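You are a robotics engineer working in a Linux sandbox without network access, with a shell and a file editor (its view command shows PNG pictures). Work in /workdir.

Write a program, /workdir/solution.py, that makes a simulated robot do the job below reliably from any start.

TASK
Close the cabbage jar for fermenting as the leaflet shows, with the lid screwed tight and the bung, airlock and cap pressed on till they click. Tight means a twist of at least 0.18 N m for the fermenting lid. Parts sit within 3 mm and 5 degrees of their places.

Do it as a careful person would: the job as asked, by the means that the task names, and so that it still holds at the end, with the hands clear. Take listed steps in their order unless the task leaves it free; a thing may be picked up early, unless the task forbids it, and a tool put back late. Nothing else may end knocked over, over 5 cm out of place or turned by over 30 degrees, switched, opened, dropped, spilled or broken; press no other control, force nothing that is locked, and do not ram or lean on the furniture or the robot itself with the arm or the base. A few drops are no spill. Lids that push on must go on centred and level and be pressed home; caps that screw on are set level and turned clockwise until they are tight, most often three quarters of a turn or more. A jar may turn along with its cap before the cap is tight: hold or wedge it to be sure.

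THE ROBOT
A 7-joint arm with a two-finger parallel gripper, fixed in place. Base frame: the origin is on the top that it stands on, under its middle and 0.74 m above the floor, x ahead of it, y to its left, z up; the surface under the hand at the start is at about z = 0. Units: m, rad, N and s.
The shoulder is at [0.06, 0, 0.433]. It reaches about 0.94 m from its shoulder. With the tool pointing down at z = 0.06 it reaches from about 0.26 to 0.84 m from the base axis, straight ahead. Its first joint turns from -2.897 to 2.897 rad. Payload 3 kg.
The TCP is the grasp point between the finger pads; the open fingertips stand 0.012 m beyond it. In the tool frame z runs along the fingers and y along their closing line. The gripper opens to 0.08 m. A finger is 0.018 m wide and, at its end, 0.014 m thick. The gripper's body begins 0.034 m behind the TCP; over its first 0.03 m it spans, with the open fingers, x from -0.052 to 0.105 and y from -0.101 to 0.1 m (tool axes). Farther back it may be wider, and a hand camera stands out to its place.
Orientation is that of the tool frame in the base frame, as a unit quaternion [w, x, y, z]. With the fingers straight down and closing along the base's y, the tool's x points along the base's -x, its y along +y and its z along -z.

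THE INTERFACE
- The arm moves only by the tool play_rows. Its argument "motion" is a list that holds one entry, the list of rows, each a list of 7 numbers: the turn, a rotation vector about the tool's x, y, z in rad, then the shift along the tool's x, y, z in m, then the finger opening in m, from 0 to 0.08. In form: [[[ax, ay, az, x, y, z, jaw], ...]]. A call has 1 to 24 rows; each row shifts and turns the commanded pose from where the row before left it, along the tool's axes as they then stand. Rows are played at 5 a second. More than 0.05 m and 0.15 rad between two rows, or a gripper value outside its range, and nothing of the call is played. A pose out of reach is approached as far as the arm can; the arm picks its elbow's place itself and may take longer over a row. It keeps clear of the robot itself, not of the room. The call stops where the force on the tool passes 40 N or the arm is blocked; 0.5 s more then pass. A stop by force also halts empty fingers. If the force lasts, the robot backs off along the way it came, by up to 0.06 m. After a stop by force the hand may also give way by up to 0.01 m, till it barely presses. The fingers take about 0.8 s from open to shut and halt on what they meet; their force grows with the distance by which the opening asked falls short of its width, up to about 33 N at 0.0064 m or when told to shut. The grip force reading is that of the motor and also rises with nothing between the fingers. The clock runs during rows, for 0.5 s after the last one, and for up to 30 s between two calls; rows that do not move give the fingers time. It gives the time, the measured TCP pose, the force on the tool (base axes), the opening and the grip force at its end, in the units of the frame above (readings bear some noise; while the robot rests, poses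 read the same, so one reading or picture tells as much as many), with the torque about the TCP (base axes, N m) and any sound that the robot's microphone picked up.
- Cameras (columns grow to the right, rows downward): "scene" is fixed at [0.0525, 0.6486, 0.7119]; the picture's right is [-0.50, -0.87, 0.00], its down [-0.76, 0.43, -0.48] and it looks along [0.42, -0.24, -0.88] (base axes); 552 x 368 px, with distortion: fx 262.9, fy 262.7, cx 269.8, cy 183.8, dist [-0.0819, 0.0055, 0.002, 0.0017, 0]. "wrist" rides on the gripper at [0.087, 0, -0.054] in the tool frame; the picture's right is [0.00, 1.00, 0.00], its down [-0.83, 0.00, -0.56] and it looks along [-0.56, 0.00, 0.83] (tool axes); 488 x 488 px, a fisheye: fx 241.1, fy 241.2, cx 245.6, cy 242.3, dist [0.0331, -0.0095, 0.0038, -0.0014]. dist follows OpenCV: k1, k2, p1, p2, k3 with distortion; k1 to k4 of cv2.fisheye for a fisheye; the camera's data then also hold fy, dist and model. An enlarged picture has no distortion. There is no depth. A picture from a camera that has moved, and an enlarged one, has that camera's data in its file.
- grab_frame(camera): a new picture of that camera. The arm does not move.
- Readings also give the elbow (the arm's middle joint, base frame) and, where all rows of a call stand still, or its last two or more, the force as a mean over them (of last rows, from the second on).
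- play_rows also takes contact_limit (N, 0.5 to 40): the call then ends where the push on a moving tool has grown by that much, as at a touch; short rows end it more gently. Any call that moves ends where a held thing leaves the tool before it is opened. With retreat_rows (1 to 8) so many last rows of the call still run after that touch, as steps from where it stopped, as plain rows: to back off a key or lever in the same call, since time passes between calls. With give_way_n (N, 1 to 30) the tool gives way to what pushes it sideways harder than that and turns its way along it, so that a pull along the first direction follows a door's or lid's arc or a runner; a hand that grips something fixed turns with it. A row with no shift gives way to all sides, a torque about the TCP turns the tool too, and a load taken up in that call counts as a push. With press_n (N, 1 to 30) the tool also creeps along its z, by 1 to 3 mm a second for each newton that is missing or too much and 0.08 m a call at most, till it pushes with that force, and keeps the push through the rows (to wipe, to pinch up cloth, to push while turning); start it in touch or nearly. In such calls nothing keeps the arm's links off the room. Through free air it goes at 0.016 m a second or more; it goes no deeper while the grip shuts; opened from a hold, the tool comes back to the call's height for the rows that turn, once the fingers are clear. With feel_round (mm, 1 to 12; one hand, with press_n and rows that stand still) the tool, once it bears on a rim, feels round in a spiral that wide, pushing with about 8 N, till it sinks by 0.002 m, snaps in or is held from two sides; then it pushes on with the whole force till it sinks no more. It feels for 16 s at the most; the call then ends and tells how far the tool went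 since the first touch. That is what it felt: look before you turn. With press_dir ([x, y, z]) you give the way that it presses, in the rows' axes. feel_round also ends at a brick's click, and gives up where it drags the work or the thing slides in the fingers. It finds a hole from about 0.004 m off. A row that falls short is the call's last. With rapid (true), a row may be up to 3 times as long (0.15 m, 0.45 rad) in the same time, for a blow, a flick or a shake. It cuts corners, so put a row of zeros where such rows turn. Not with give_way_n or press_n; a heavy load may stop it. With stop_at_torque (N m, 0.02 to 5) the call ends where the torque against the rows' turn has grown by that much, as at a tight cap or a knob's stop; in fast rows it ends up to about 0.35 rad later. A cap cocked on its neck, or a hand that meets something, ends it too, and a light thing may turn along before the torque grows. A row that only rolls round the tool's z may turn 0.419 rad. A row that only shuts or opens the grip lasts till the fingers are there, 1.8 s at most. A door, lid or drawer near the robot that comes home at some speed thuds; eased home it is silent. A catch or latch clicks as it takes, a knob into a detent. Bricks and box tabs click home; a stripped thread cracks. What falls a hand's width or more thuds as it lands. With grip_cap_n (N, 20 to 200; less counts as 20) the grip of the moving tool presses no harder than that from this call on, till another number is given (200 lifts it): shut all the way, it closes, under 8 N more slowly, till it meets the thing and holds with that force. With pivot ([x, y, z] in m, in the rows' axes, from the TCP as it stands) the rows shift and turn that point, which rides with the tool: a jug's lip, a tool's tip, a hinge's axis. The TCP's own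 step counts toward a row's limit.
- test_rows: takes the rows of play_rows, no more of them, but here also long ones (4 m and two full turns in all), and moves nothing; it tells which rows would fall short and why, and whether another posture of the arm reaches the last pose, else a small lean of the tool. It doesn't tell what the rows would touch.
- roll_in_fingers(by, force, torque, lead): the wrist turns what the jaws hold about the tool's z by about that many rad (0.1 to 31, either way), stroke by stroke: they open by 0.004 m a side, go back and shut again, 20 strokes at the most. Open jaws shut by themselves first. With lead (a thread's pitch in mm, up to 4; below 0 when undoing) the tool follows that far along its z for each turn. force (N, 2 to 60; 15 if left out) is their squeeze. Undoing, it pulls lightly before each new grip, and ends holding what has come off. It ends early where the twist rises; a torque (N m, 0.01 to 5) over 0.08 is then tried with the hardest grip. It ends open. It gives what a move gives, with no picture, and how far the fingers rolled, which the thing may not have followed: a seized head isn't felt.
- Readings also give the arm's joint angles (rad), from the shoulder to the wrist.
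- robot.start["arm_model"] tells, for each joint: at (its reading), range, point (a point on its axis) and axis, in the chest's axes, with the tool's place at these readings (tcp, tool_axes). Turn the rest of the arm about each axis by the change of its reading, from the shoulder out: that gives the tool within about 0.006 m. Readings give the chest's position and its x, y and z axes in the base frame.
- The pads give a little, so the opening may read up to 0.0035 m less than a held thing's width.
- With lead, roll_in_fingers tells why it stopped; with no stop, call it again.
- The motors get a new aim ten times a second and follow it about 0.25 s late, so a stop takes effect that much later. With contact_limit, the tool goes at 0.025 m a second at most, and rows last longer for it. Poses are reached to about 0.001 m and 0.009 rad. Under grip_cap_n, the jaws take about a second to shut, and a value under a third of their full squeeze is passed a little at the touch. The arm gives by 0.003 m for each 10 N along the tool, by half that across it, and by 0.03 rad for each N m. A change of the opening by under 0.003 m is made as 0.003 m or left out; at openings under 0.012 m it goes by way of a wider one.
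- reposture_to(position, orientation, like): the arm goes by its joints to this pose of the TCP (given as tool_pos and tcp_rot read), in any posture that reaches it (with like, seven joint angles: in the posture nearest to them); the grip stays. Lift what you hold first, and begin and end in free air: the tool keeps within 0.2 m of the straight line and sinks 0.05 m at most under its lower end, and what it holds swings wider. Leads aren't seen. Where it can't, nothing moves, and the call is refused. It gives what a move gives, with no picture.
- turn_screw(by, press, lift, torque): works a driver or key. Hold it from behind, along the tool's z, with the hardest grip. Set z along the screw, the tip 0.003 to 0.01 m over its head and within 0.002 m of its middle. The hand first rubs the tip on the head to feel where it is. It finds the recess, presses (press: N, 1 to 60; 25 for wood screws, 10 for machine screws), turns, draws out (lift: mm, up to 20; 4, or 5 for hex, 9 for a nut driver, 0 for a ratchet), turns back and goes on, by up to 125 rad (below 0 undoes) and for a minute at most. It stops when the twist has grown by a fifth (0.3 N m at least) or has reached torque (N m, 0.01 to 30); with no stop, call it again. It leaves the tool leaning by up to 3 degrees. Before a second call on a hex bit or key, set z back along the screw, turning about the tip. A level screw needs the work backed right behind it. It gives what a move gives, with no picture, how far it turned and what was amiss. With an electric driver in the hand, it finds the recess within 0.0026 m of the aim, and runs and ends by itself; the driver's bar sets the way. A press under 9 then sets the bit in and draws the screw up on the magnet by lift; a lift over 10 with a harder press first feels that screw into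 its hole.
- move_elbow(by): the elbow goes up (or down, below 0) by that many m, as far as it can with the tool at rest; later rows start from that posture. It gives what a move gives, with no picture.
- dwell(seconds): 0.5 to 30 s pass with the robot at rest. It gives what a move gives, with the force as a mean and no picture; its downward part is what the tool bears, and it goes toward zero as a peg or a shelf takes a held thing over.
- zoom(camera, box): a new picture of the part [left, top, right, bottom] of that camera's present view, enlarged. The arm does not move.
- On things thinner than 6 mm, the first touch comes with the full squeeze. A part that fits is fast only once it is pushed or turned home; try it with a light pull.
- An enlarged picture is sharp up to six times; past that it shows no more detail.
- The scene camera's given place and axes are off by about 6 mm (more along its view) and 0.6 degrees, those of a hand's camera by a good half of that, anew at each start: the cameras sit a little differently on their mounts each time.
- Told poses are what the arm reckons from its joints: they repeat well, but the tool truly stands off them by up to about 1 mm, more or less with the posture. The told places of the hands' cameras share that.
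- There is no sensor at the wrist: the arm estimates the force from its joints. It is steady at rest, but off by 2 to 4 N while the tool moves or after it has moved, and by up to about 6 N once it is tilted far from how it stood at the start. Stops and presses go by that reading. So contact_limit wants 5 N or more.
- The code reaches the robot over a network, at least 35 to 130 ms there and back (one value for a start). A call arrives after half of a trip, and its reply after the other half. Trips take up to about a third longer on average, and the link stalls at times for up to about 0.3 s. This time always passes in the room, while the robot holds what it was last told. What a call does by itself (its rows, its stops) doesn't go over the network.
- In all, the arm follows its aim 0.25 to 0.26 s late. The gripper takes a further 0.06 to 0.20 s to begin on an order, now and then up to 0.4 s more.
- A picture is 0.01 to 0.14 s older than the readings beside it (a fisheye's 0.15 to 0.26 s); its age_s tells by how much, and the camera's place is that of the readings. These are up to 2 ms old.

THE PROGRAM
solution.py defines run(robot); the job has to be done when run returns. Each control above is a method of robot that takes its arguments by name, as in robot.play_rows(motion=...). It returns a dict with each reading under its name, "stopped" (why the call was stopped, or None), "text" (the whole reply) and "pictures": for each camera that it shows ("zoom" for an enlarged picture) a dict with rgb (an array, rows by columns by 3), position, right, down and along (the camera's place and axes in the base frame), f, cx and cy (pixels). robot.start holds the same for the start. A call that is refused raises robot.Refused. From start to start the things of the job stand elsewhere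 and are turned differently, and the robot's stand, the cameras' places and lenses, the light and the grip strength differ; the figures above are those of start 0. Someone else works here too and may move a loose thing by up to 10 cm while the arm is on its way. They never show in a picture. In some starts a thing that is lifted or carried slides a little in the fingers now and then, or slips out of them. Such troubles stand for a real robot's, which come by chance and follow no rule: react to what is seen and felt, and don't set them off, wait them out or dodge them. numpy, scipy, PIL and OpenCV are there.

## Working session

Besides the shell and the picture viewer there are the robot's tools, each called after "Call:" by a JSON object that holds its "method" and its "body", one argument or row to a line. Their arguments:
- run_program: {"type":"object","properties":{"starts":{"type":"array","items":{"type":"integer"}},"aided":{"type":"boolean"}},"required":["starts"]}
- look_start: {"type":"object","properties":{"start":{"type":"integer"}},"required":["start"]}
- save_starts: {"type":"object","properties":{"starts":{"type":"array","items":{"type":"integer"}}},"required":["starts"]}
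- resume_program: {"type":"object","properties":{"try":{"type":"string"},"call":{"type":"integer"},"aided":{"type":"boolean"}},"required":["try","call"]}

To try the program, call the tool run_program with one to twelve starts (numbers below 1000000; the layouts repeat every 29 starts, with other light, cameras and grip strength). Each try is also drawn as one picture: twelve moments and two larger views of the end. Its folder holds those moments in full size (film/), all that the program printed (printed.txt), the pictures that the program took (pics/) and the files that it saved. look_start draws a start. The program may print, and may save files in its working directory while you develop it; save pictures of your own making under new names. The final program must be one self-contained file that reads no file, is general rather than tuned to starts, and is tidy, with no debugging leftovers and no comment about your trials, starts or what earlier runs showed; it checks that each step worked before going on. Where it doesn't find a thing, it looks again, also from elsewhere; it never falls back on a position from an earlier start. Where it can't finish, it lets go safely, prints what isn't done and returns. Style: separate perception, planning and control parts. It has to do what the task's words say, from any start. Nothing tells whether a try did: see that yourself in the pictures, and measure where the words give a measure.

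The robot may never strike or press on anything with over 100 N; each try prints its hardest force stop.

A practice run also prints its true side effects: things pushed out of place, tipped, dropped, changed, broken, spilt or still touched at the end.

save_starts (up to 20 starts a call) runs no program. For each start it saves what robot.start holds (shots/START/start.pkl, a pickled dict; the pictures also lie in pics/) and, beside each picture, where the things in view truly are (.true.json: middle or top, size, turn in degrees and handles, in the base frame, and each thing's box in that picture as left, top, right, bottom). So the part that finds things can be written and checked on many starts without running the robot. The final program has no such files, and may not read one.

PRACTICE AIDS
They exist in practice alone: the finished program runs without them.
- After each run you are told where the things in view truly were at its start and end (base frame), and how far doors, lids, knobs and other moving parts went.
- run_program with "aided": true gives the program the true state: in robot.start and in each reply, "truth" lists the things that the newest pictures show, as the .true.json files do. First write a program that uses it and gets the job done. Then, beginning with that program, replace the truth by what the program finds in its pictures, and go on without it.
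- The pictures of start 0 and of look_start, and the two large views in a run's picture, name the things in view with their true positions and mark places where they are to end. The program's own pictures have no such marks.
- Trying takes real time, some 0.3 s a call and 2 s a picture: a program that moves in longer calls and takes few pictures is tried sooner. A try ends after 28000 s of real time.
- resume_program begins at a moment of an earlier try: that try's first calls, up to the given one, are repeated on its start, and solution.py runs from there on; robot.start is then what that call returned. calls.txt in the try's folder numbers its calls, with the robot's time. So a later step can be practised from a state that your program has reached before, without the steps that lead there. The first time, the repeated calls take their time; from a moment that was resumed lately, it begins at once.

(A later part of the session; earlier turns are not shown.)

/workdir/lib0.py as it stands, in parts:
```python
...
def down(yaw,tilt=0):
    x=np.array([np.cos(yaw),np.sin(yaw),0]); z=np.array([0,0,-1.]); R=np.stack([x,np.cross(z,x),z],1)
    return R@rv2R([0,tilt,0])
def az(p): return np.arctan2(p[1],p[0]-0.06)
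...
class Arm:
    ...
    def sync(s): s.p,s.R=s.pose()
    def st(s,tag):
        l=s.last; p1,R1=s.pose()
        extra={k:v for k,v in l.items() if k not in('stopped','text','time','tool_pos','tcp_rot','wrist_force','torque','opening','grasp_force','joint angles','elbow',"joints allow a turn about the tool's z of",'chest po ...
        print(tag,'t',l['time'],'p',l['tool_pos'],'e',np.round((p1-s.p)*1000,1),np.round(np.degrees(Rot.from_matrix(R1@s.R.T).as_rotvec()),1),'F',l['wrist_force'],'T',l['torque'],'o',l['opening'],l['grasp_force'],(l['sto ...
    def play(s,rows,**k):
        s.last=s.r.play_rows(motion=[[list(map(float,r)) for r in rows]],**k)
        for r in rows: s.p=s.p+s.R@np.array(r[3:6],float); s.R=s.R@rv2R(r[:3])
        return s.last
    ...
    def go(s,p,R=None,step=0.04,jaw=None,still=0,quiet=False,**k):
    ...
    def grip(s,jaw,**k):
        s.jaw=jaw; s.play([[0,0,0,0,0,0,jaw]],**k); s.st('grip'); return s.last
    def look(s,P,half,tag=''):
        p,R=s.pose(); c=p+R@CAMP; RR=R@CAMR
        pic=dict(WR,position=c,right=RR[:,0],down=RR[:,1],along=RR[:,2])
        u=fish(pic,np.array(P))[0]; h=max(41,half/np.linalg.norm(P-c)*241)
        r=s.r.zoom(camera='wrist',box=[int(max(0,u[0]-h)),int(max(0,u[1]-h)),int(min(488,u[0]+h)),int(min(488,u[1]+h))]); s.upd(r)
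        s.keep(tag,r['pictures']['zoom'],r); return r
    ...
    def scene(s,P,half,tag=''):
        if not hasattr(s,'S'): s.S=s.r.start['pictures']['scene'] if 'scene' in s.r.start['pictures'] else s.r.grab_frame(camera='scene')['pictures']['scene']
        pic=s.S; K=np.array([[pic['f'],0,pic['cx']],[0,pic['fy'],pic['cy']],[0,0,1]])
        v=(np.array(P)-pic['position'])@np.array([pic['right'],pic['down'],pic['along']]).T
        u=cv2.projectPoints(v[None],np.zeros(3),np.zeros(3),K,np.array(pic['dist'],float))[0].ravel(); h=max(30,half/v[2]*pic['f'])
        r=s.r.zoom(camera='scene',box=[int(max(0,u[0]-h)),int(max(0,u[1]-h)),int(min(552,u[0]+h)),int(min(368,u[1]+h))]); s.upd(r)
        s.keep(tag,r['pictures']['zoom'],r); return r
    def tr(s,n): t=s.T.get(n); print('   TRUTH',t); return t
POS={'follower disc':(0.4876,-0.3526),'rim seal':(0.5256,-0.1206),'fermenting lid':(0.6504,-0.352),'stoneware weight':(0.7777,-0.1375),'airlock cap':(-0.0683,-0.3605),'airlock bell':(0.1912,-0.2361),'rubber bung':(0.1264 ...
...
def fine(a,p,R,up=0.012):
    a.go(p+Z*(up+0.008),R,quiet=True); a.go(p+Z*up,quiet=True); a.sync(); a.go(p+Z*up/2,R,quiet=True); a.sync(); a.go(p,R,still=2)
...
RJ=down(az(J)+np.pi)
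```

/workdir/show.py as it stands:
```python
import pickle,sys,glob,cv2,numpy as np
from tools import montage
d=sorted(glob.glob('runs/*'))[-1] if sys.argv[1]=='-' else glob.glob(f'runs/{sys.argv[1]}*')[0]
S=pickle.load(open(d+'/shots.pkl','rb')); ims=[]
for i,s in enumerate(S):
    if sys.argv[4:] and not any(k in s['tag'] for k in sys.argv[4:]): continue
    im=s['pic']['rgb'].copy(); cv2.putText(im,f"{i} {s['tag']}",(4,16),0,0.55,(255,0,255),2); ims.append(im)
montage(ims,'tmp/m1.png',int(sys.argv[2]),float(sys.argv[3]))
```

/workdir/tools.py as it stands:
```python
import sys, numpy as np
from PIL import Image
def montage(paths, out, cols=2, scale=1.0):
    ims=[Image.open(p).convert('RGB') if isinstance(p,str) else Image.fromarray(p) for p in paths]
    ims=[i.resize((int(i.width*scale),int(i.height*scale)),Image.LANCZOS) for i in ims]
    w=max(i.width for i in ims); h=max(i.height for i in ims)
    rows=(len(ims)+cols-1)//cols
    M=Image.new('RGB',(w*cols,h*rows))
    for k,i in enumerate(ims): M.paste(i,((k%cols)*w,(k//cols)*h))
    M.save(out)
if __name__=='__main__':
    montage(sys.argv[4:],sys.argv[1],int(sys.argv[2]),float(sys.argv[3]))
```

Call:
{"method": "resume_program", "body": {
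  "try": "009_start13",
  "call": 110,
  "aided": true
}}

```text
start 13: the program ran to its end; ended at 172 s after 15 calls; force stops 0; side effects: none; picture: runs/010_start13/film.png
truly, at the start (base frame, m): follower disc middle [0.487, -0.353, 0.025], turned -88.0 degrees; stoneware weight middle [0.778, -0.138, 0.02], turned -135.0 degrees; rim seal middle [0.526, -0.121, 0.006], turned 115.0 degrees; airlock bell middle [0.191, -0.236, 0.016], turned 126.0 degrees; fermenting lid middle [0.65, -0.352, 0.021], turned 87.0 degrees; rubber bung middle [0.126, -0.364, 0.011], turned -21.0 degrees; airlock middle [0.181, -0.357, 0.017], turned -150.0 degrees; airlock cap middle [-0.069, -0.36, 0.008], turned 46.0 degrees
truly, at the end (base frame, m): follower disc middle [0.36, -0.255, 0.119], turned -92.0 degrees; stoneware weight middle [0.361, -0.254, 0.119], turned -168.0 degrees; airlock bell middle [0.191, -0.236, 0.016], turned 126.0 degrees; fermenting lid middle [0.36, -0.255, 0.151], turned -119.0 degrees; rubber bung middle [0.126, -0.364, 0.011], turned -21.0 degrees; airlock middle [0.181, -0.357, 0.017], turned -150.0 degrees; airlock cap middle [-0.069, -0.36, 0.008], turned 46.0 degrees; cabbage jar middle [0.36, -0.255, 0.079], turned 175.0 degrees; leaflet middle [0.346, -0.537, 0.133], turned 175.0 degrees; drying block middle [0.03, -0.24, 0.011], turned -180.0 degrees
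go t 156.5 p [0.3605, -0.2552, 0.1677] e [ 0.2 -0.4 -0.3] [ 0.  -0.1 -0.3] F [0.2, 1.3, -1.3] T [-0.1, -0.09, -0.12] o 0.0604 0.1  
grip t 158.2 p [0.3601, -0.2551, 0.1677] e [-0.2 -0.3 -0.3] [ 0.1 -0.2 -0.4] F [-0.2, 1.6, -2.0] T [-0.12, -0.14, -0.06] o 0.0448 43.1  {'mean force': [-0.25, 1.59, -1.92]}
turn t 160.3 p [0.3606, -0.2544, 0.167] e [ 0.3  0.4 -1. ] [ 0.1 -0.2 -0.3] F [3.0, -1.1, -3.1] T [-0.26, -0.1, -0.07] o 0.0448 43.5  
turn t 162.5 p [0.3604, -0.2543, 0.1666] e [-0.2  0.1 -0.4] [ 0.1  0.1 -0.2] F [0.9, 3.8, -2.1] T [-0.08, -0.04, -0.01] o 0.0448 42.9  
turn t 164.7 p [0.3605, -0.2543, 0.1665] e [ 0.1  0.  -0.1] [ 0.1 -0.1  0.5] F [0.6, 2.8, -0.1] T [-0.03, 0.1, -0.03] o 0.0448 42.5  
turn t 165.8 p [0.36, -0.2542, 0.1663] e [-0.5  0.1 -0.2] [-0.3 -0.1 26.9] F [-0.5, 3.2, -1.3] T [-0.28, 0.24, -0.35] o 0.0448 43.1 stopped in row 3: the torque grew by the amount asked; the c 
stopped in row 3: the torque grew by the amount asked; the commanded pose is now the measured one
   TRUTH {'name': 'fermenting lid', 'centre': [0.36, -0.255, 0.151], 'size': [0.095, 0.095, 0.042], 'yaw': -118.0, 'tilt': 0, 'foot_top_z': [0.13, 0.172]}
   TRUTH {'name': 'cabbage jar', 'centre': [0.36, -0.255, 0.079], 'size': [0.094, 0.094, 0.138], 'yaw': 176.0, 'tilt': 0, 'foot_top_z': [0.01, 0.148]}
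still t 167.2 p [0.36, -0.2542, 0.1663] e [0. 0. 0.] [-0.  -0.   0.1] F [-0.3, 3.0, -1.3] T [-0.27, 0.19, -0.23] o 0.0448 43.0  {'mean force': [-0.42, 3.02, -1.29]}
more t 168.3 p [0.3601, -0.254, 0.1663] e [0.1 0.2 0. ] [-0.1 -0.1  8.1] F [0.4, 0.8, -1.7] T [-0.08, -0.24, 0.13] o 0.0448 43.3 stopped in row 3: the torque grew by the amount asked; the c 
more t 169.2 p [0.3601, -0.254, 0.1663] e [0. 0. 0.] [-0.  -0.   9.2] F [1.5, 0.1, -1.6] T [-0.3, 0.02, -0.05] o 0.0448 43.4 stopped in row 2: the torque grew by the amount asked; the c 
grip t 170.4 p [0.3601, -0.254, 0.1663] e [0. 0. 0.] [0. 0. 0.] F [1.6, 0.1, -1.5] T [-0.14, 0.14, 0.02] o 0.0597 0.0  {'mean force': [1.57, 0.22, -1.51]}
go t 171.8 p [0.3607, -0.254, 0.2265] e [0.6 0.  0.2] [0. 0. 0.] F [1.2, -1.1, -2.1] T [-0.02, 0.01, -0.18] o 0.0597 0.0  {'mean force': [0.57, -0.92, -1.32]}
   TRUTH {'name': 'fermenting lid', 'centre': [0.36, -0.255, 0.151], 'size': [0.095, 0.095, 0.042], 'yaw': -119.0, 'tilt': 0, 'foot_top_z': [0.13, 0.172]}
   TRUTH {'name': 'cabbage jar', 'centre': [0.36, -0.255, 0.079], 'size': [0.094, 0.094, 0.138], 'yaw': 175.0, 'tilt': 0, 'foot_top_z': [0.01, 0.148]}
```

```bash
cd /workdir; tail -1 runs/010_start13/calls.txt; cat > body.py <<'EOF'
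def run(robot):
    a=Arm(robot); a.jaw=0.06
    a.play([[0,0,-0.4,0,0,0,0.06]]*3); a.sync()
    a.go(np.array([0.3603,-0.2545,0.168]),contact_limit=8); a.grip(0)
    def rep():
        a.scene(J+Z*0.15,0.06,'lid'); print('     yaw lid',a.T['fermenting lid']['yaw'],'jar',a.T['cabbage jar']['yaw'],a.T['cabbage jar']['centre'],a.T['cabbage jar']['tilt'])
    a.play([[0,0,-0.02,0,0,0,0]]*16,stop_at_torque=0.2); a.st('undo'); a.sync(); rep()
    a.play([[0,0,-0.02,0,0,0,0]]*16,stop_at_torque=0.3); a.st('undo'); a.sync(); rep()
    for tq in (0.3,0.45,0.6,0.8,1.0,1.3,1.7,2.2):
        a.play([[0,0,0.025,0,0,0,0]]*24,stop_at_torque=tq); a.st('tq %.2f'%tq); a.sync(); rep()
EOF
cat lib0.py body.py > solution.py
```

```text
125 171.9 s zoom
```

Call:
{"method": "resume_program", "body": {
  "try": "010_start13",
  "call": 125,
  "aided": true
}}

```text
start 13: the program ran to its end; ended at 204 s after 24 calls; force stops 0; side effects: kr lid is still touched; picture: runs/011_start13/film.png
truly, at the start (base frame, m): follower disc middle [0.487, -0.353, 0.025], turned -88.0 degrees; stoneware weight middle [0.778, -0.138, 0.02], turned -135.0 degrees; rim seal middle [0.526, -0.121, 0.006], turned 115.0 degrees; airlock bell middle [0.191, -0.236, 0.016], turned 126.0 degrees; fermenting lid middle [0.65, -0.352, 0.021], turned 87.0 degrees; rubber bung middle [0.126, -0.364, 0.011], turned -21.0 degrees; airlock middle [0.181, -0.357, 0.017], turned -150.0 degrees; airlock cap middle [-0.069, -0.36, 0.008], turned 46.0 degrees
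truly, at the end (base frame, m): follower disc middle [0.36, -0.255, 0.119], turned -92.0 degrees; stoneware weight middle [0.361, -0.254, 0.119], turned -169.0 degrees; airlock bell middle [0.191, -0.236, 0.016], turned 126.0 degrees; fermenting lid middle [0.36, -0.255, 0.151], turned -120.0 degrees; rubber bung middle [0.126, -0.364, 0.011], turned -21.0 degrees; airlock middle [0.181, -0.357, 0.017], turned -150.0 degrees; airlock cap middle [-0.069, -0.36, 0.008], turned 46.0 degrees; cabbage jar middle [0.36, -0.255, 0.079], turned 175.0 degrees; leaflet middle [0.346, -0.537, 0.133], turned 175.0 degrees; drying block middle [0.03, -0.24, 0.011], turned -180.0 degrees
[ 0.2  0.1 -0.1] [-0.2 -0.5 -0.1] F [1.3, 0.3, 1.8] T [0.13, 0.52, 0.02] o 0.0429 42.8  {'mean force': [1.27, -0.01, 0.58]}
undo t 178.4 p [0.3605, -0.2544, 0.1679] e [ 0.2  0.1 -0.1] [ -0.2  -0.5 -18.3] F [0.0, 0.9, -0.3] T [-0.38, 0.39, 0.08] o 0.0429 43.1 stopped in row 2: the torque grew by the amount asked; the c 
     yaw lid -119.0 jar 175.0 [0.36, -0.255, 0.079] 0
undo t 182.2 p [0.3605, -0.2543, 0.1679] e [0.  0.1 0. ] [ 0.   0.1 -7.6] F [-0.3, 0.4, 0.3] T [-0.06, -0.41, -0.01] o 0.0429 43.0 stopped in row 12: the torque grew by the amount asked; the  
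     yaw lid -108.0 jar -175.0 [0.36, -0.255, 0.079] 0
tq 0.30 t 183.2 p [0.3604, -0.2543, 0.1679] e [-0.1  0.   0. ] [-0.1 -0.1 34.1] F [1.9, -0.5, -2.6] T [-0.08, -0.27, 0.14] o 0.0429 43.3 stopped in row 2: the torque grew by the amount asked; the c 
     yaw lid -108.0 jar -175.0 [0.36, -0.255, 0.079] 0
tq 0.45 t 185.8 p [0.3605, -0.2544, 0.1679] e [ 0.1 -0.1  0. ] [-0.2  0.  23.9] F [0.2, -0.1, -0.7] T [0.26, 0.2, 0.01] o 0.0429 43.5 stopped in row 10: the torque grew by the amount asked; the  
     yaw lid -119.0 jar 175.0 [0.36, -0.255, 0.079] 0
tq 0.60 t 187.0 p [0.3606, -0.2544, 0.1679] e [0.1 0.  0. ] [-0.2  0.1 34.3] F [1.6, 0.0, -2.3] T [-0.32, 0.31, -0.37] o 0.0429 42.6 stopped in row 3: the torque grew by the amount asked; the c 
     yaw lid -119.0 jar 175.0 [0.36, -0.255, 0.079] 0
tq 0.80 t 188.2 p [0.3606, -0.2544, 0.1679] e [0. 0. 0.] [-0.2  0.1 34.3] F [0.7, 0.1, -2.3] T [-0.65, -0.24, 0.0] o 0.0429 42.6 stopped in row 3: the torque grew by the amount asked; the c 
     yaw lid -119.0 jar 175.0 [0.36, -0.255, 0.079] 0
tq 1.00 t 189.4 p [0.3608, -0.2543, 0.1679] e [0.2 0.1 0. ] [-0.   0.1 33.7] F [1.0, 0.1, -1.1] T [-0.22, 0.27, -0.41] o 0.0429 43.1 stopped in row 4: the torque grew by the amount asked; the c 
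     yaw lid -119.0 jar 175.0 [0.36, -0.255, 0.079] 0
tq 1.30 t 190.8 p [0.3609, -0.2543, 0.1679] e [0.1 0.  0. ] [-0.1  0.1 34. ] F [0.3, 1.4, -0.1] T [0.04, 0.26, -0.17] o 0.0429 43.6 stopped in row 4: the torque grew by the amount asked; the c 
     yaw lid -119.0 jar 175.0 [0.36, -0.255, 0.079] 0
tq 1.70 t 197.9 p [0.3614, -0.2549, 0.1682] e [ 0.5 -0.6  0.3] [0.  0.  2.4] F [1.6, -1.6, -1.9] T [-0.16, 0.27, 0.91] o 0.0433 42.4  
     yaw lid -120.0 jar 175.0 [0.36, -0.255, 0.079] 0
tq 2.20 t 203.4 p [0.3604, -0.2546, 0.1684] e [-1.   0.3  0.2] [-0.3  0.  -0.3] F [-2.0, 0.4, -1.4] T [-0.15, -0.07, 0.85] o 0.0441 43.2  
     yaw lid -120.0 jar 175.0 [0.36, -0.255, 0.079] 0
```

```bash
cd /workdir; d=$(ls -d runs/* | tail -1); cut -c1-230 $d/printed.txt | head -8; cat > body.py <<'EOF'
def run(robot):
    a=Arm(robot); a.jaw=0.06
    n='rubber bung'; c=np.array([*POS[n],0]); R=down(az(c)+np.pi-1.3)
    a.go([*a.p[:2],0.26],quiet=True); a.go(c+Z*0.26,R,quiet=True,jaw=0.04)
    fine(a,c+Z*0.06,R); a.go(c+Z*0.023,R,contact_limit=8)
    for w in (0.028,0.025,0.022,0.019):
        a.grip(w); a.look(c+Z*0.02,0.03,'grip %.3f'%w)
    a.grip(0.03); a.grip(0.022)
    a.go(c+Z*0.26,quiet=True)
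    a.go(J+Z*0.26,RJ,quiet=True); J2=np.array([0.3603,-0.2548,0]); fine(a,J2+Z*0.215,RJ); a.look(J+Z*0.19,0.04,'bung hover'); a.tr(n)
    a.go(J2+Z*0.17,RJ,contact_limit=6); a.look(J+Z*0.18,0.04,'bung down'); a.tr(n)
    a.grip(0.04); a.go(J2+Z*0.22,still=2); a.look(J+Z*0.18,0.04,'bung released'); a.tr(n)
    a.grip(0); a.go(J2+Z*0.18,RJ,contact_limit=6)
    for f in (8,12,16,20,25,30):
        a.play([[0,0,0,0,0,0,0]]*6,press_n=f); a.st('press %d'%f); a.sync()
    a.go(J2+Z*0.23,still=2); a.look(J+Z*0.18,0.04,'bung pressed'); a.tr(n)
EOF
cat lib0.py body.py > solution.py
```

```text
go t 176.0 p [0.3604, -0.2542, 0.1679] e [ 0.1  0.3 -0.1] [-0.2 -0.5 -0.1] F [1.1, 0.4, 0.6] T [-0.23, 0.09, 0.15] o 0.0597 0.1  
grip t 177.5 p [0.3605, -0.2544, 0.1679] e [ 0.2  0.1 -0.1] [-0.2 -0.5 -0.1] F [1.3, 0.3, 1.8] T [0.13, 0.52, 0.02] o 0.0429 42.8  {'mean force': [1.27, -0.01, 0.58]}
undo t 178.4 p [0.3605, -0.2544, 0.1679] e [ 0.2  0.1 -0.1] [ -0.2  -0.5 -18.3] F [0.0, 0.9, -0.3] T [-0.38, 0.39, 0.08] o 0.0429 43.1 stopped in row 2: the torque grew by the amount asked; the c 
     yaw lid -119.0 jar 175.0 [0.36, -0.255, 0.079] 0
undo t 182.2 p [0.3605, -0.2543, 0.1679] e [0.  0.1 0. ] [ 0.   0.1 -7.6] F [-0.3, 0.4, 0.3] T [-0.06, -0.41, -0.01] o 0.0429 43.0 stopped in row 12: the torque grew by the amount asked; the  
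     yaw lid -108.0 jar -175.0 [0.36, -0.255, 0.079] 0
tq 0.30 t 183.2 p [0.3604, -0.2543, 0.1679] e [-0.1  0.   0. ] [-0.1 -0.1 34.1] F [1.9, -0.5, -2.6] T [-0.08, -0.27, 0.14] o 0.0429 43.3 stopped in row 2: the torque grew by the amount asked; the c 
     yaw lid -108.0 jar -175.0 [0.36, -0.255, 0.079] 0
```

Call:
{"method": "resume_program", "body": {
  "try": "010_start13",
  "call": 125,
  "aided": true
}}

```text
start 13: the program ran to its end; ended at 218 s after 39 calls; force stops 0; side effects: none; picture: runs/012_start13/film.png
truly, at the start (base frame, m): follower disc middle [0.487, -0.353, 0.025], turned -88.0 degrees; stoneware weight middle [0.778, -0.138, 0.02], turned -135.0 degrees; rim seal middle [0.526, -0.121, 0.006], turned 115.0 degrees; airlock bell middle [0.191, -0.236, 0.016], turned 126.0 degrees; fermenting lid middle [0.65, -0.352, 0.021], turned 87.0 degrees; rubber bung middle [0.126, -0.364, 0.011], turned -21.0 degrees; airlock middle [0.181, -0.357, 0.017], turned -150.0 degrees; airlock cap middle [-0.069, -0.36, 0.008], turned 46.0 degrees
truly, at the end (base frame, m): follower disc middle [0.36, -0.255, 0.119], turned -92.0 degrees; airlock bell middle [0.191, -0.236, 0.016], turned 126.0 degrees; fermenting lid middle [0.36, -0.255, 0.151], turned -119.0 degrees; rubber bung middle [0.36, -0.255, 0.173], turned 91.0 degrees; airlock middle [0.181, -0.357, 0.017], turned -150.0 degrees; airlock cap middle [-0.069, -0.36, 0.008], turned 46.0 degrees; cabbage jar middle [0.36, -0.255, 0.079], turned 175.0 degrees; leaflet middle [0.346, -0.537, 0.133], turned 175.0 degrees; drying block middle [0.03, -0.24, 0.011], turned -180.0 degrees
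foot_top_z': [0.192, 0.213]}
go t 200.2 p [0.3608, -0.255, 0.1858] e [ 0.5 -0.2 15.8] [-0.2  0.1 -0.2] F [-1.4, 0.5, -1.4] T [-0.16, -0.13, -0.08] o 0.0247 11.3 stopped in row 2: the force on the tool changed by as much a 
   TRUTH {'name': 'rubber bung', 'centre': [0.36, -0.255, 0.175], 'size': [0.025, 0.025, 0.021], 'yaw': 91.0, 'tilt': 0, 'foot_top_z': [0.164, 0.186]}
grip t 201.3 p [0.3608, -0.2549, 0.1857] e [ 0.   0.1 -0.1] [0. 0. 0.] F [-1.1, -0.3, -0.9] T [-0.05, -0.12, -0.09] o 0.0395 0.1  {'mean force': [-1.06, -0.24, -0.95]}
go t 202.7 p [0.3598, -0.2552, 0.2198] e [-0.5 -0.4 -0.2] [0. 0. 0.] F [-0.1, 1.0, -0.8] T [-0.15, 0.01, 0.03] o 0.0395 0.1  {'mean force': [-0.07, 1.34, -0.75]}
   TRUTH {'name': 'rubber bung', 'centre': [0.36, -0.255, 0.173], 'size': [0.025, 0.025, 0.021], 'yaw': 91.0, 'tilt': 0, 'foot_top_z': [0.163, 0.184]}
grip t 204.0 p [0.3598, -0.2553, 0.2198] e [-0.5 -0.5 -0.2] [0. 0. 0.] F [0.0, 1.0, -0.8] T [-0.15, 0.02, 0.03] o 0.0 33.1  {'mean force': [-0.08, 0.99, -0.7]}
go t 205.9 p [0.3598, -0.2548, 0.1962] e [-0.5  0.  16.2] [-0.2  0.1 -0.2] F [-1.0, 0.0, -0.2] T [0.03, -0.1, -0.15] o 0.0 33.3 stopped in row 2: the force on the tool changed by as much a 
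press 8 t 207.7 p [0.3598, -0.2549, 0.1961] e [ 0.  -0.1 -0.1] [ 0.1 -0.  -0. ] F [-3.5, 2.1, 9.0] T [0.11, -0.09, -0.15] o 0.0 32.9  {'mean force': [-3.42, 2.05, 8.74]}
press 12 t 209.5 p [0.3598, -0.2549, 0.1961] e [0. 0. 0.] [0. 0. 0.] F [-3.6, 1.9, 9.0] T [0.11, -0.08, -0.17] o 0.0 32.8  {'mean force': [-4.35, 2.91, 11.85]}
press 16 t 211.3 p [0.3599, -0.255, 0.1961] e [ 0.1 -0.1  0. ] [ 0.1 -0.  -0. ] F [-6.3, 4.8, 19.5] T [0.12, -0.04, -0.14] o 0.0 33.6  {'mean force': [-5.69, 4.23, 16.92]}
press 20 t 213.1 p [0.3599, -0.255, 0.1961] e [0. 0. 0.] [0. 0. 0.] F [-6.3, 4.9, 19.2] T [0.13, -0.06, -0.16] o 0.0 33.0  {'mean force': [-6.4, 5.03, 19.89]}
press 25 t 214.8 p [0.36, -0.255, 0.1961] e [0.1 0.  0. ] [0. 0. 0.] F [-7.4, 6.1, 24.3] T [0.14, -0.03, -0.16] o 0.0 33.6  {'mean force': [-7.56, 6.25, 24.74]}
press 30 t 216.6 p [0.36, -0.2551, 0.1961] e [ 0.  -0.1  0. ] [0. 0. 0.] F [-8.8, 7.5, 29.6] T [0.13, 0.0, -0.15] o 0.0 33.4  {'mean force': [-8.76, 7.52, 29.98]}
go t 218.0 p [0.3604, -0.2543, 0.2233] e [ 0.1  0.5 -6.7] [0. 0. 0.] F [0.4, 1.0, -2.6] T [-0.19, 0.07, -0.17] o 0.0 33.5  {'mean force': [0.39, 0.99, -2.57]}
   TRUTH {'name': 'rubber bung', 'centre': [0.36, -0.255, 0.173], 'size': [0.025, 0.025, 0.021], 'yaw': 91.0, 'tilt': 0, 'foot_top_z': [0.163, 0.184]}
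```

```bash
cd /workdir; d=$(ls -d runs/* | tail -1); cut -c1-230 $d/printed.txt | head -16; tail -1 $d/calls.txt; python3 show.py - 4 0.8
```

```text
go t 180.1 p [0.1259, -0.3638, 0.0603] e [-0.5  0.1  0.3] [ 0.4 -0.   0.2] F [0.1, 1.1, -0.8] T [-0.25, -0.1, -0.11] o 0.0399 0.1  {'mean force': [-0.07, 0.94, -1.1]}
go t 182.2 p [0.1262, -0.3635, 0.0228] e [-0.2  0.4 -0.2] [ 0.4 -0.   0.3] F [0.0, 1.5, -0.7] T [-0.14, 0.0, -0.07] o 0.0399 0.1  
grip t 183.2 p [0.1262, -0.3637, 0.0228] e [-0.2  0.2 -0.2] [ 0.4 -0.   0.3] F [-0.1, 1.6, -0.7] T [-0.14, 0.0, -0.07] o 0.0277 0.1  {'mean force': [-0.12, 1.62, -0.74]}
grip t 184.5 p [0.1262, -0.3636, 0.0228] e [-0.2  0.3 -0.2] [ 0.4 -0.   0.3] F [-0.2, 1.7, -0.7] T [-0.16, -0.01, -0.08] o 0.0251 1.1  {'mean force': [-0.1, 1.66, -0.71]}
grip t 185.6 p [0.1262, -0.3636, 0.0228] e [-0.2  0.3 -0.2] [ 0.4 -0.   0.3] F [-0.1, 1.6, -0.7] T [-0.16, 0.0, -0.08] o 0.0228 3.4  {'mean force': [-0.1, 1.67, -0.68]}
grip t 186.7 p [0.1262, -0.3637, 0.0228] e [-0.2  0.2 -0.2] [ 0.4 -0.   0.3] F [0.0, 1.7, -0.4] T [-0.16, -0.01, -0.07] o 0.0205 7.2  {'mean force': [-0.08, 1.67, -0.64]}
grip t 187.7 p [0.1262, -0.3636, 0.0228] e [-0.2  0.3 -0.2] [ 0.4 -0.   0.3] F [-0.1, 1.7, -0.8] T [-0.16, -0.01, -0.07] o 0.0304 0.0  {'mean force': [-0.09, 1.64, -0.72]}
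grip t 189.0 p [0.1262, -0.3637, 0.0229] e [-0.2  0.2 -0.1] [ 0.4 -0.   0.3] F [-0.2, 1.5, -1.0] T [-0.17, -0.01, -0.06] o 0.0217 4.6 stopped in row 1: the held thing left the tool; the commande {'mean force': [-0.15, 1.57, -0.74]
go t 198.0 p [0.3602, -0.2547, 0.2153] e [-0.1  0.1  0.3] [-0.3 -0.  -0.2] F [0.5, -0.7, -1.7] T [0.02, -0.03, -0.11] o 0.0217 4.8  {'mean force': [0.72, -0.75, -1.7]}
   TRUTH {'name': 'rubber bung', 'centre': [0.36, -0.255, 0.203], 'size': [0.025, 0.025, 0.021], 'yaw': 91.0, 'tilt': 0, 'foot_top_z': [0.192, 0.213]}
go t 200.2 p [0.3608, -0.255, 0.1858] e [ 0.5 -0.2 15.8] [-0.2  0.1 -0.2] F [-1.4, 0.5, -1.4] T [-0.16, -0.13, -0.08] o 0.0247 11.3 stopped in row 2: the force on the tool changed by as much a 
   TRUTH {'name': 'rubber bung', 'centre': [0.36, -0.255, 0.175], 'size': [0.025, 0.025, 0.021], 'yaw': 91.0, 'tilt': 0, 'foot_top_z': [0.164, 0.186]}
grip t 201.3 p [0.3608, -0.2549, 0.1857] e [ 0.   0.1 -0.1] [0. 0. 0.] F [-1.1, -0.3, -0.9] T [-0.05, -0.12, -0.09] o 0.0395 0.1  {'mean force': [-1.06, -0.24, -0.95]}
go t 202.7 p [0.3598, -0.2552, 0.2198] e [-0.5 -0.4 -0.2] [0. 0. 0.] F [-0.1, 1.0, -0.8] T [-0.15, 0.01, 0.03] o 0.0395 0.1  {'mean force': [-0.07, 1.34, -0.75]}
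   TRUTH {'name': 'rubber bung', 'centre': [0.36, -0.255, 0.173], 'size': [0.025, 0.025, 0.021], 'yaw': 91.0, 'tilt': 0, 'foot_top_z': [0.163, 0.184]}
grip t 204.0 p [0.3598, -0.2553, 0.2198] e [-0.5 -0.5 -0.2] [0. 0. 0.] F [0.0, 1.0, -0.8] T [-0.15, 0.02, 0.03] o 0.0 33.1  {'mean force': [-0.08, 0.99, -0.7]}
164 218.1 s zoom
```

View /workdir/tmp/m1.png

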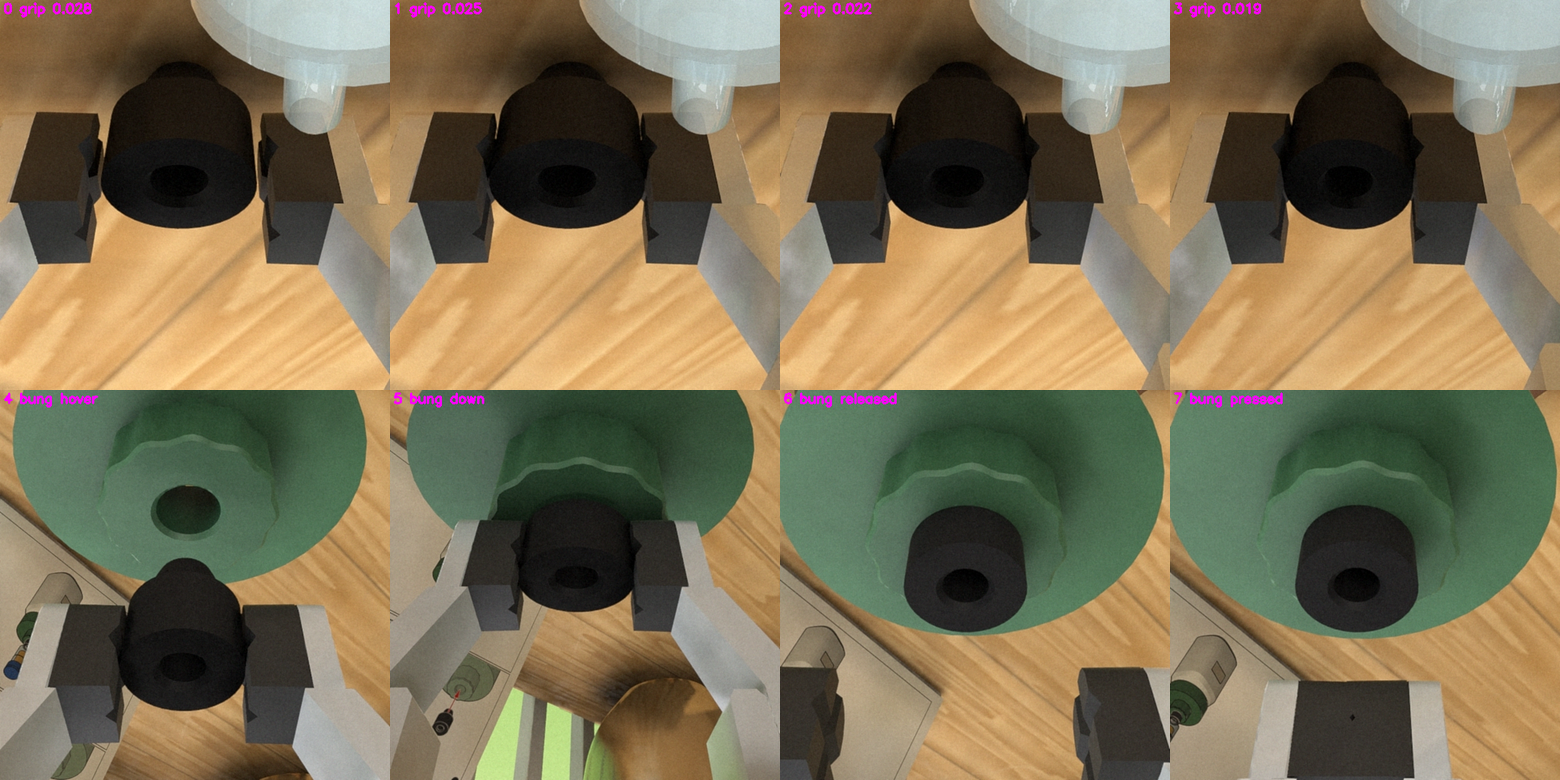

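```bash
cd /workdir; ls; ls runs shots; cat lib0.py; echo ------; cat body.py
```

```text
body.py
kin0.py
lib0.py
meas.py
meas2.py
pics
runs
shots
show.py
solution.py
start0
tmp
tools.py
runs:
002_start0
003_start0
004_start0
005_start0
006_start13
007_start13
008_start13
009_start13
010_start13
011_start13
012_start13

shots:
0
1
10
11
12
13
14
2
3
4
5
6
7
8
9
import numpy as np, pickle, cv2
from scipy.spatial.transform import Rotation as Rot
def q2R(q): return Rot.from_quat([q[1],q[2],q[3],q[0]]).as_matrix()
def R2q(R):
    q=Rot.from_matrix(R).as_quat(); return [q[3],q[0],q[1],q[2]]
def rv2R(v): return Rot.from_rotvec(v).as_matrix()
def down(yaw,tilt=0):
    x=np.array([np.cos(yaw),np.sin(yaw),0]); z=np.array([0,0,-1.]); R=np.stack([x,np.cross(z,x),z],1)
    return R@rv2R([0,tilt,0])
def az(p): return np.arctan2(p[1],p[0]-0.06)
CAMP=np.array([0.087,0,-0.054]); CAMR=np.array([[0,1,0],[-0.8267,0,-0.5627],[-0.5627,0,0.8267]]).T
def fish(pic,P):
    c=np.array(pic['position']);R=np.stack([pic['right'],pic['down'],pic['along']],1); v=(np.atleast_2d(P)-c)@R
    r=np.hypot(v[:,0],v[:,1])+1e-12; th=np.arctan2(r,v[:,2]); k=pic['dist']
    td=th*(1+k[0]*th**2+k[1]*th**4+k[2]*th**6+k[3]*th**8)
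    return np.stack([pic['cx']+pic['f']*td*v[:,0]/r,pic['cy']+pic['fy']*td*v[:,1]/r],1)
WR=dict(f=241.1,fy=241.2,cx=245.6,cy=242.3,dist=[0.0331,-0.0095,0.0038,-0.0014])
class Arm:
    def __init__(s,robot):
        s.r=robot; s.last=robot.start; s.jaw=0.08; s.p,s.R=s.pose(); s.shots=[]; s.T={}; s.upd(robot.start)
    def upd(s,r):
        for t in r.get('truth',[]): s.T[t['name']]=t
    def pose(s): return np.array(s.last['tool_pos']),q2R(s.last['tcp_rot'])
    def sync(s): s.p,s.R=s.pose()
    def st(s,tag):
        l=s.last; p1,R1=s.pose()
        extra={k:v for k,v in l.items() if k not in('stopped','text','time','tool_pos','tcp_rot','wrist_force','torque','opening','grasp_force','joint angles','elbow',"joints allow a turn about the tool's z of",'chest position','chest axes','truth','pictures')}
        print(tag,'t',l['time'],'p',l['tool_pos'],'e',np.round((p1-s.p)*1000,1),np.round(np.degrees(Rot.from_matrix(R1@s.R.T).as_rotvec()),1),'F',l['wrist_force'],'T',l['torque'],'o',l['opening'],l['grasp_force'],(l['stopped'] or '')[:60],{k:v for k,v in extra.items() if not k.startswith('stopped in')} or '')
    def play(s,rows,**k):
        s.last=s.r.play_rows(motion=[[list(map(float,r)) for r in rows]],**k)
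        for r in rows: s.p=s.p+s.R@np.array(r[3:6],float); s.R=s.R@rv2R(r[:3])
        return s.last
    def rows(s,p,R,step=0.04,astep=0.14,jaw=None):
        p0,R0=s.p,s.R; p=np.array(p,float)
        if jaw is not None: s.jaw=jaw
        rv=Rot.from_matrix(R0.T@R).as_rotvec()
        n=int(max(1,np.ceil(np.linalg.norm(p-p0)/step),np.ceil(np.linalg.norm(rv)/astep)))
        return [[*(rv/n),*((R0@rv2R(rv*i/n)).T@(p-p0)/n),s.jaw] for i in range(n)]
    def go(s,p,R=None,step=0.04,jaw=None,still=0,quiet=False,**k):
        if R is None: R=s.R
        rows=s.rows(p,R,step,jaw=jaw)+[[0,0,0,0,0,0,s.jaw]]*still
        for i in range(0,len(rows),24):
            s.play(rows[i:i+24],**k)
            if s.last['stopped']: break
        off=np.linalg.norm(s.pose()[0]-s.p)>0.002
        if not quiet or off or s.last['stopped']: s.st('go')
        if off or s.last['stopped']: s.sync()
        return s.last
    def grip(s,jaw,**k):
        s.jaw=jaw; s.play([[0,0,0,0,0,0,jaw]],**k); s.st('grip'); return s.last
    def look(s,P,half,tag=''):
        p,R=s.pose(); c=p+R@CAMP; RR=R@CAMR
        pic=dict(WR,position=c,right=RR[:,0],down=RR[:,1],along=RR[:,2])
        u=fish(pic,np.array(P))[0]; h=max(41,half/np.linalg.norm(P-c)*241)
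        r=s.r.zoom(camera='wrist',box=[int(max(0,u[0]-h)),int(max(0,u[1]-h)),int(min(488,u[0]+h)),int(min(488,u[1]+h))]); s.upd(r)
        s.keep(tag,r['pictures']['zoom'],r); return r
    def keep(s,tag,pic,r):
        s.shots.append(dict(tag=tag,pic=pic,last={k:v for k,v in s.last.items() if k!='pictures'},truth=r.get('truth'))); pickle.dump(s.shots,open('shots.pkl','wb'))
    def scene(s,P,half,tag=''):
        if not hasattr(s,'S'): s.S=s.r.start['pictures']['scene'] if 'scene' in s.r.start['pictures'] else s.r.grab_frame(camera='scene')['pictures']['scene']
        pic=s.S; K=np.array([[pic['f'],0,pic['cx']],[0,pic['fy'],pic['cy']],[0,0,1]])
        v=(np.array(P)-pic['position'])@np.array([pic['right'],pic['down'],pic['along']]).T
        u=cv2.projectPoints(v[None],np.zeros(3),np.zeros(3),K,np.array(pic['dist'],float))[0].ravel(); h=max(30,half/v[2]*pic['f'])
        r=s.r.zoom(camera='scene',box=[int(max(0,u[0]-h)),int(max(0,u[1]-h)),int(min(552,u[0]+h)),int(min(368,u[1]+h))]); s.upd(r)
        s.keep(tag,r['pictures']['zoom'],r); return r
    def tr(s,n): t=s.T.get(n); print('   TRUTH',t); return t
POS={'follower disc':(0.4876,-0.3526),'rim seal':(0.5256,-0.1206),'fermenting lid':(0.6504,-0.352),'stoneware weight':(0.7777,-0.1375),'airlock cap':(-0.0683,-0.3605),'airlock bell':(0.1912,-0.2361),'rubber bung':(0.1264,-0.3639)}
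J=np.array([0.36,-0.255,0]); Z=np.array([0,0,1.])
def fine(a,p,R,up=0.012):
    a.go(p+Z*(up+0.008),R,quiet=True); a.go(p+Z*up,quiet=True); a.sync(); a.go(p+Z*up/2,R,quiet=True); a.sync(); a.go(p,R,still=2)
def pick(a,n,z,jaw,close=0,off=0,yaw=0,**k):
    c=np.array([*POS[n],0]); R=down(az(c)+np.pi+yaw); g=c+R[:,1]*off
    a.go([*a.p[:2],0.32],quiet=True); a.go(g+Z*0.32,R,quiet=True,jaw=jaw)
    fine(a,g+Z*(z+0.04),R); a.go(g+Z*z,R,contact_limit=8)
    a.grip(close,**k); a.go(g+Z*0.32,quiet=True)
RJ=down(az(J)+np.pi)
------
def run(robot):
    a=Arm(robot); a.jaw=0.06
    n='rubber bung'; c=np.array([*POS[n],0]); R=down(az(c)+np.pi-1.3)
    a.go([*a.p[:2],0.26],quiet=True); a.go(c+Z*0.26,R,quiet=True,jaw=0.04)
    fine(a,c+Z*0.06,R); a.go(c+Z*0.023,R,contact_limit=8)
    for w in (0.028,0.025,0.022,0.019):
        a.grip(w); a.look(c+Z*0.02,0.03,'grip %.3f'%w)
    a.grip(0.03); a.grip(0.022)
    a.go(c+Z*0.26,quiet=True)
    a.go(J+Z*0.26,RJ,quiet=True); J2=np.array([0.3603,-0.2548,0]); fine(a,J2+Z*0.215,RJ); a.look(J+Z*0.19,0.04,'bung hover'); a.tr(n)
    a.go(J2+Z*0.17,RJ,contact_limit=6); a.look(J+Z*0.18,0.04,'bung down'); a.tr(n)
    a.grip(0.04); a.go(J2+Z*0.22,still=2); a.look(J+Z*0.18,0.04,'bung released'); a.tr(n)
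    a.grip(0); a.go(J2+Z*0.18,RJ,contact_limit=6)
    for f in (8,12,16,20,25,30):
        a.play([[0,0,0,0,0,0,0]]*6,press_n=f); a.st('press %d'%f); a.sync()
    a.go(J2+Z*0.23,still=2); a.look(J+Z*0.18,0.04,'bung pressed'); a.tr(n)
```

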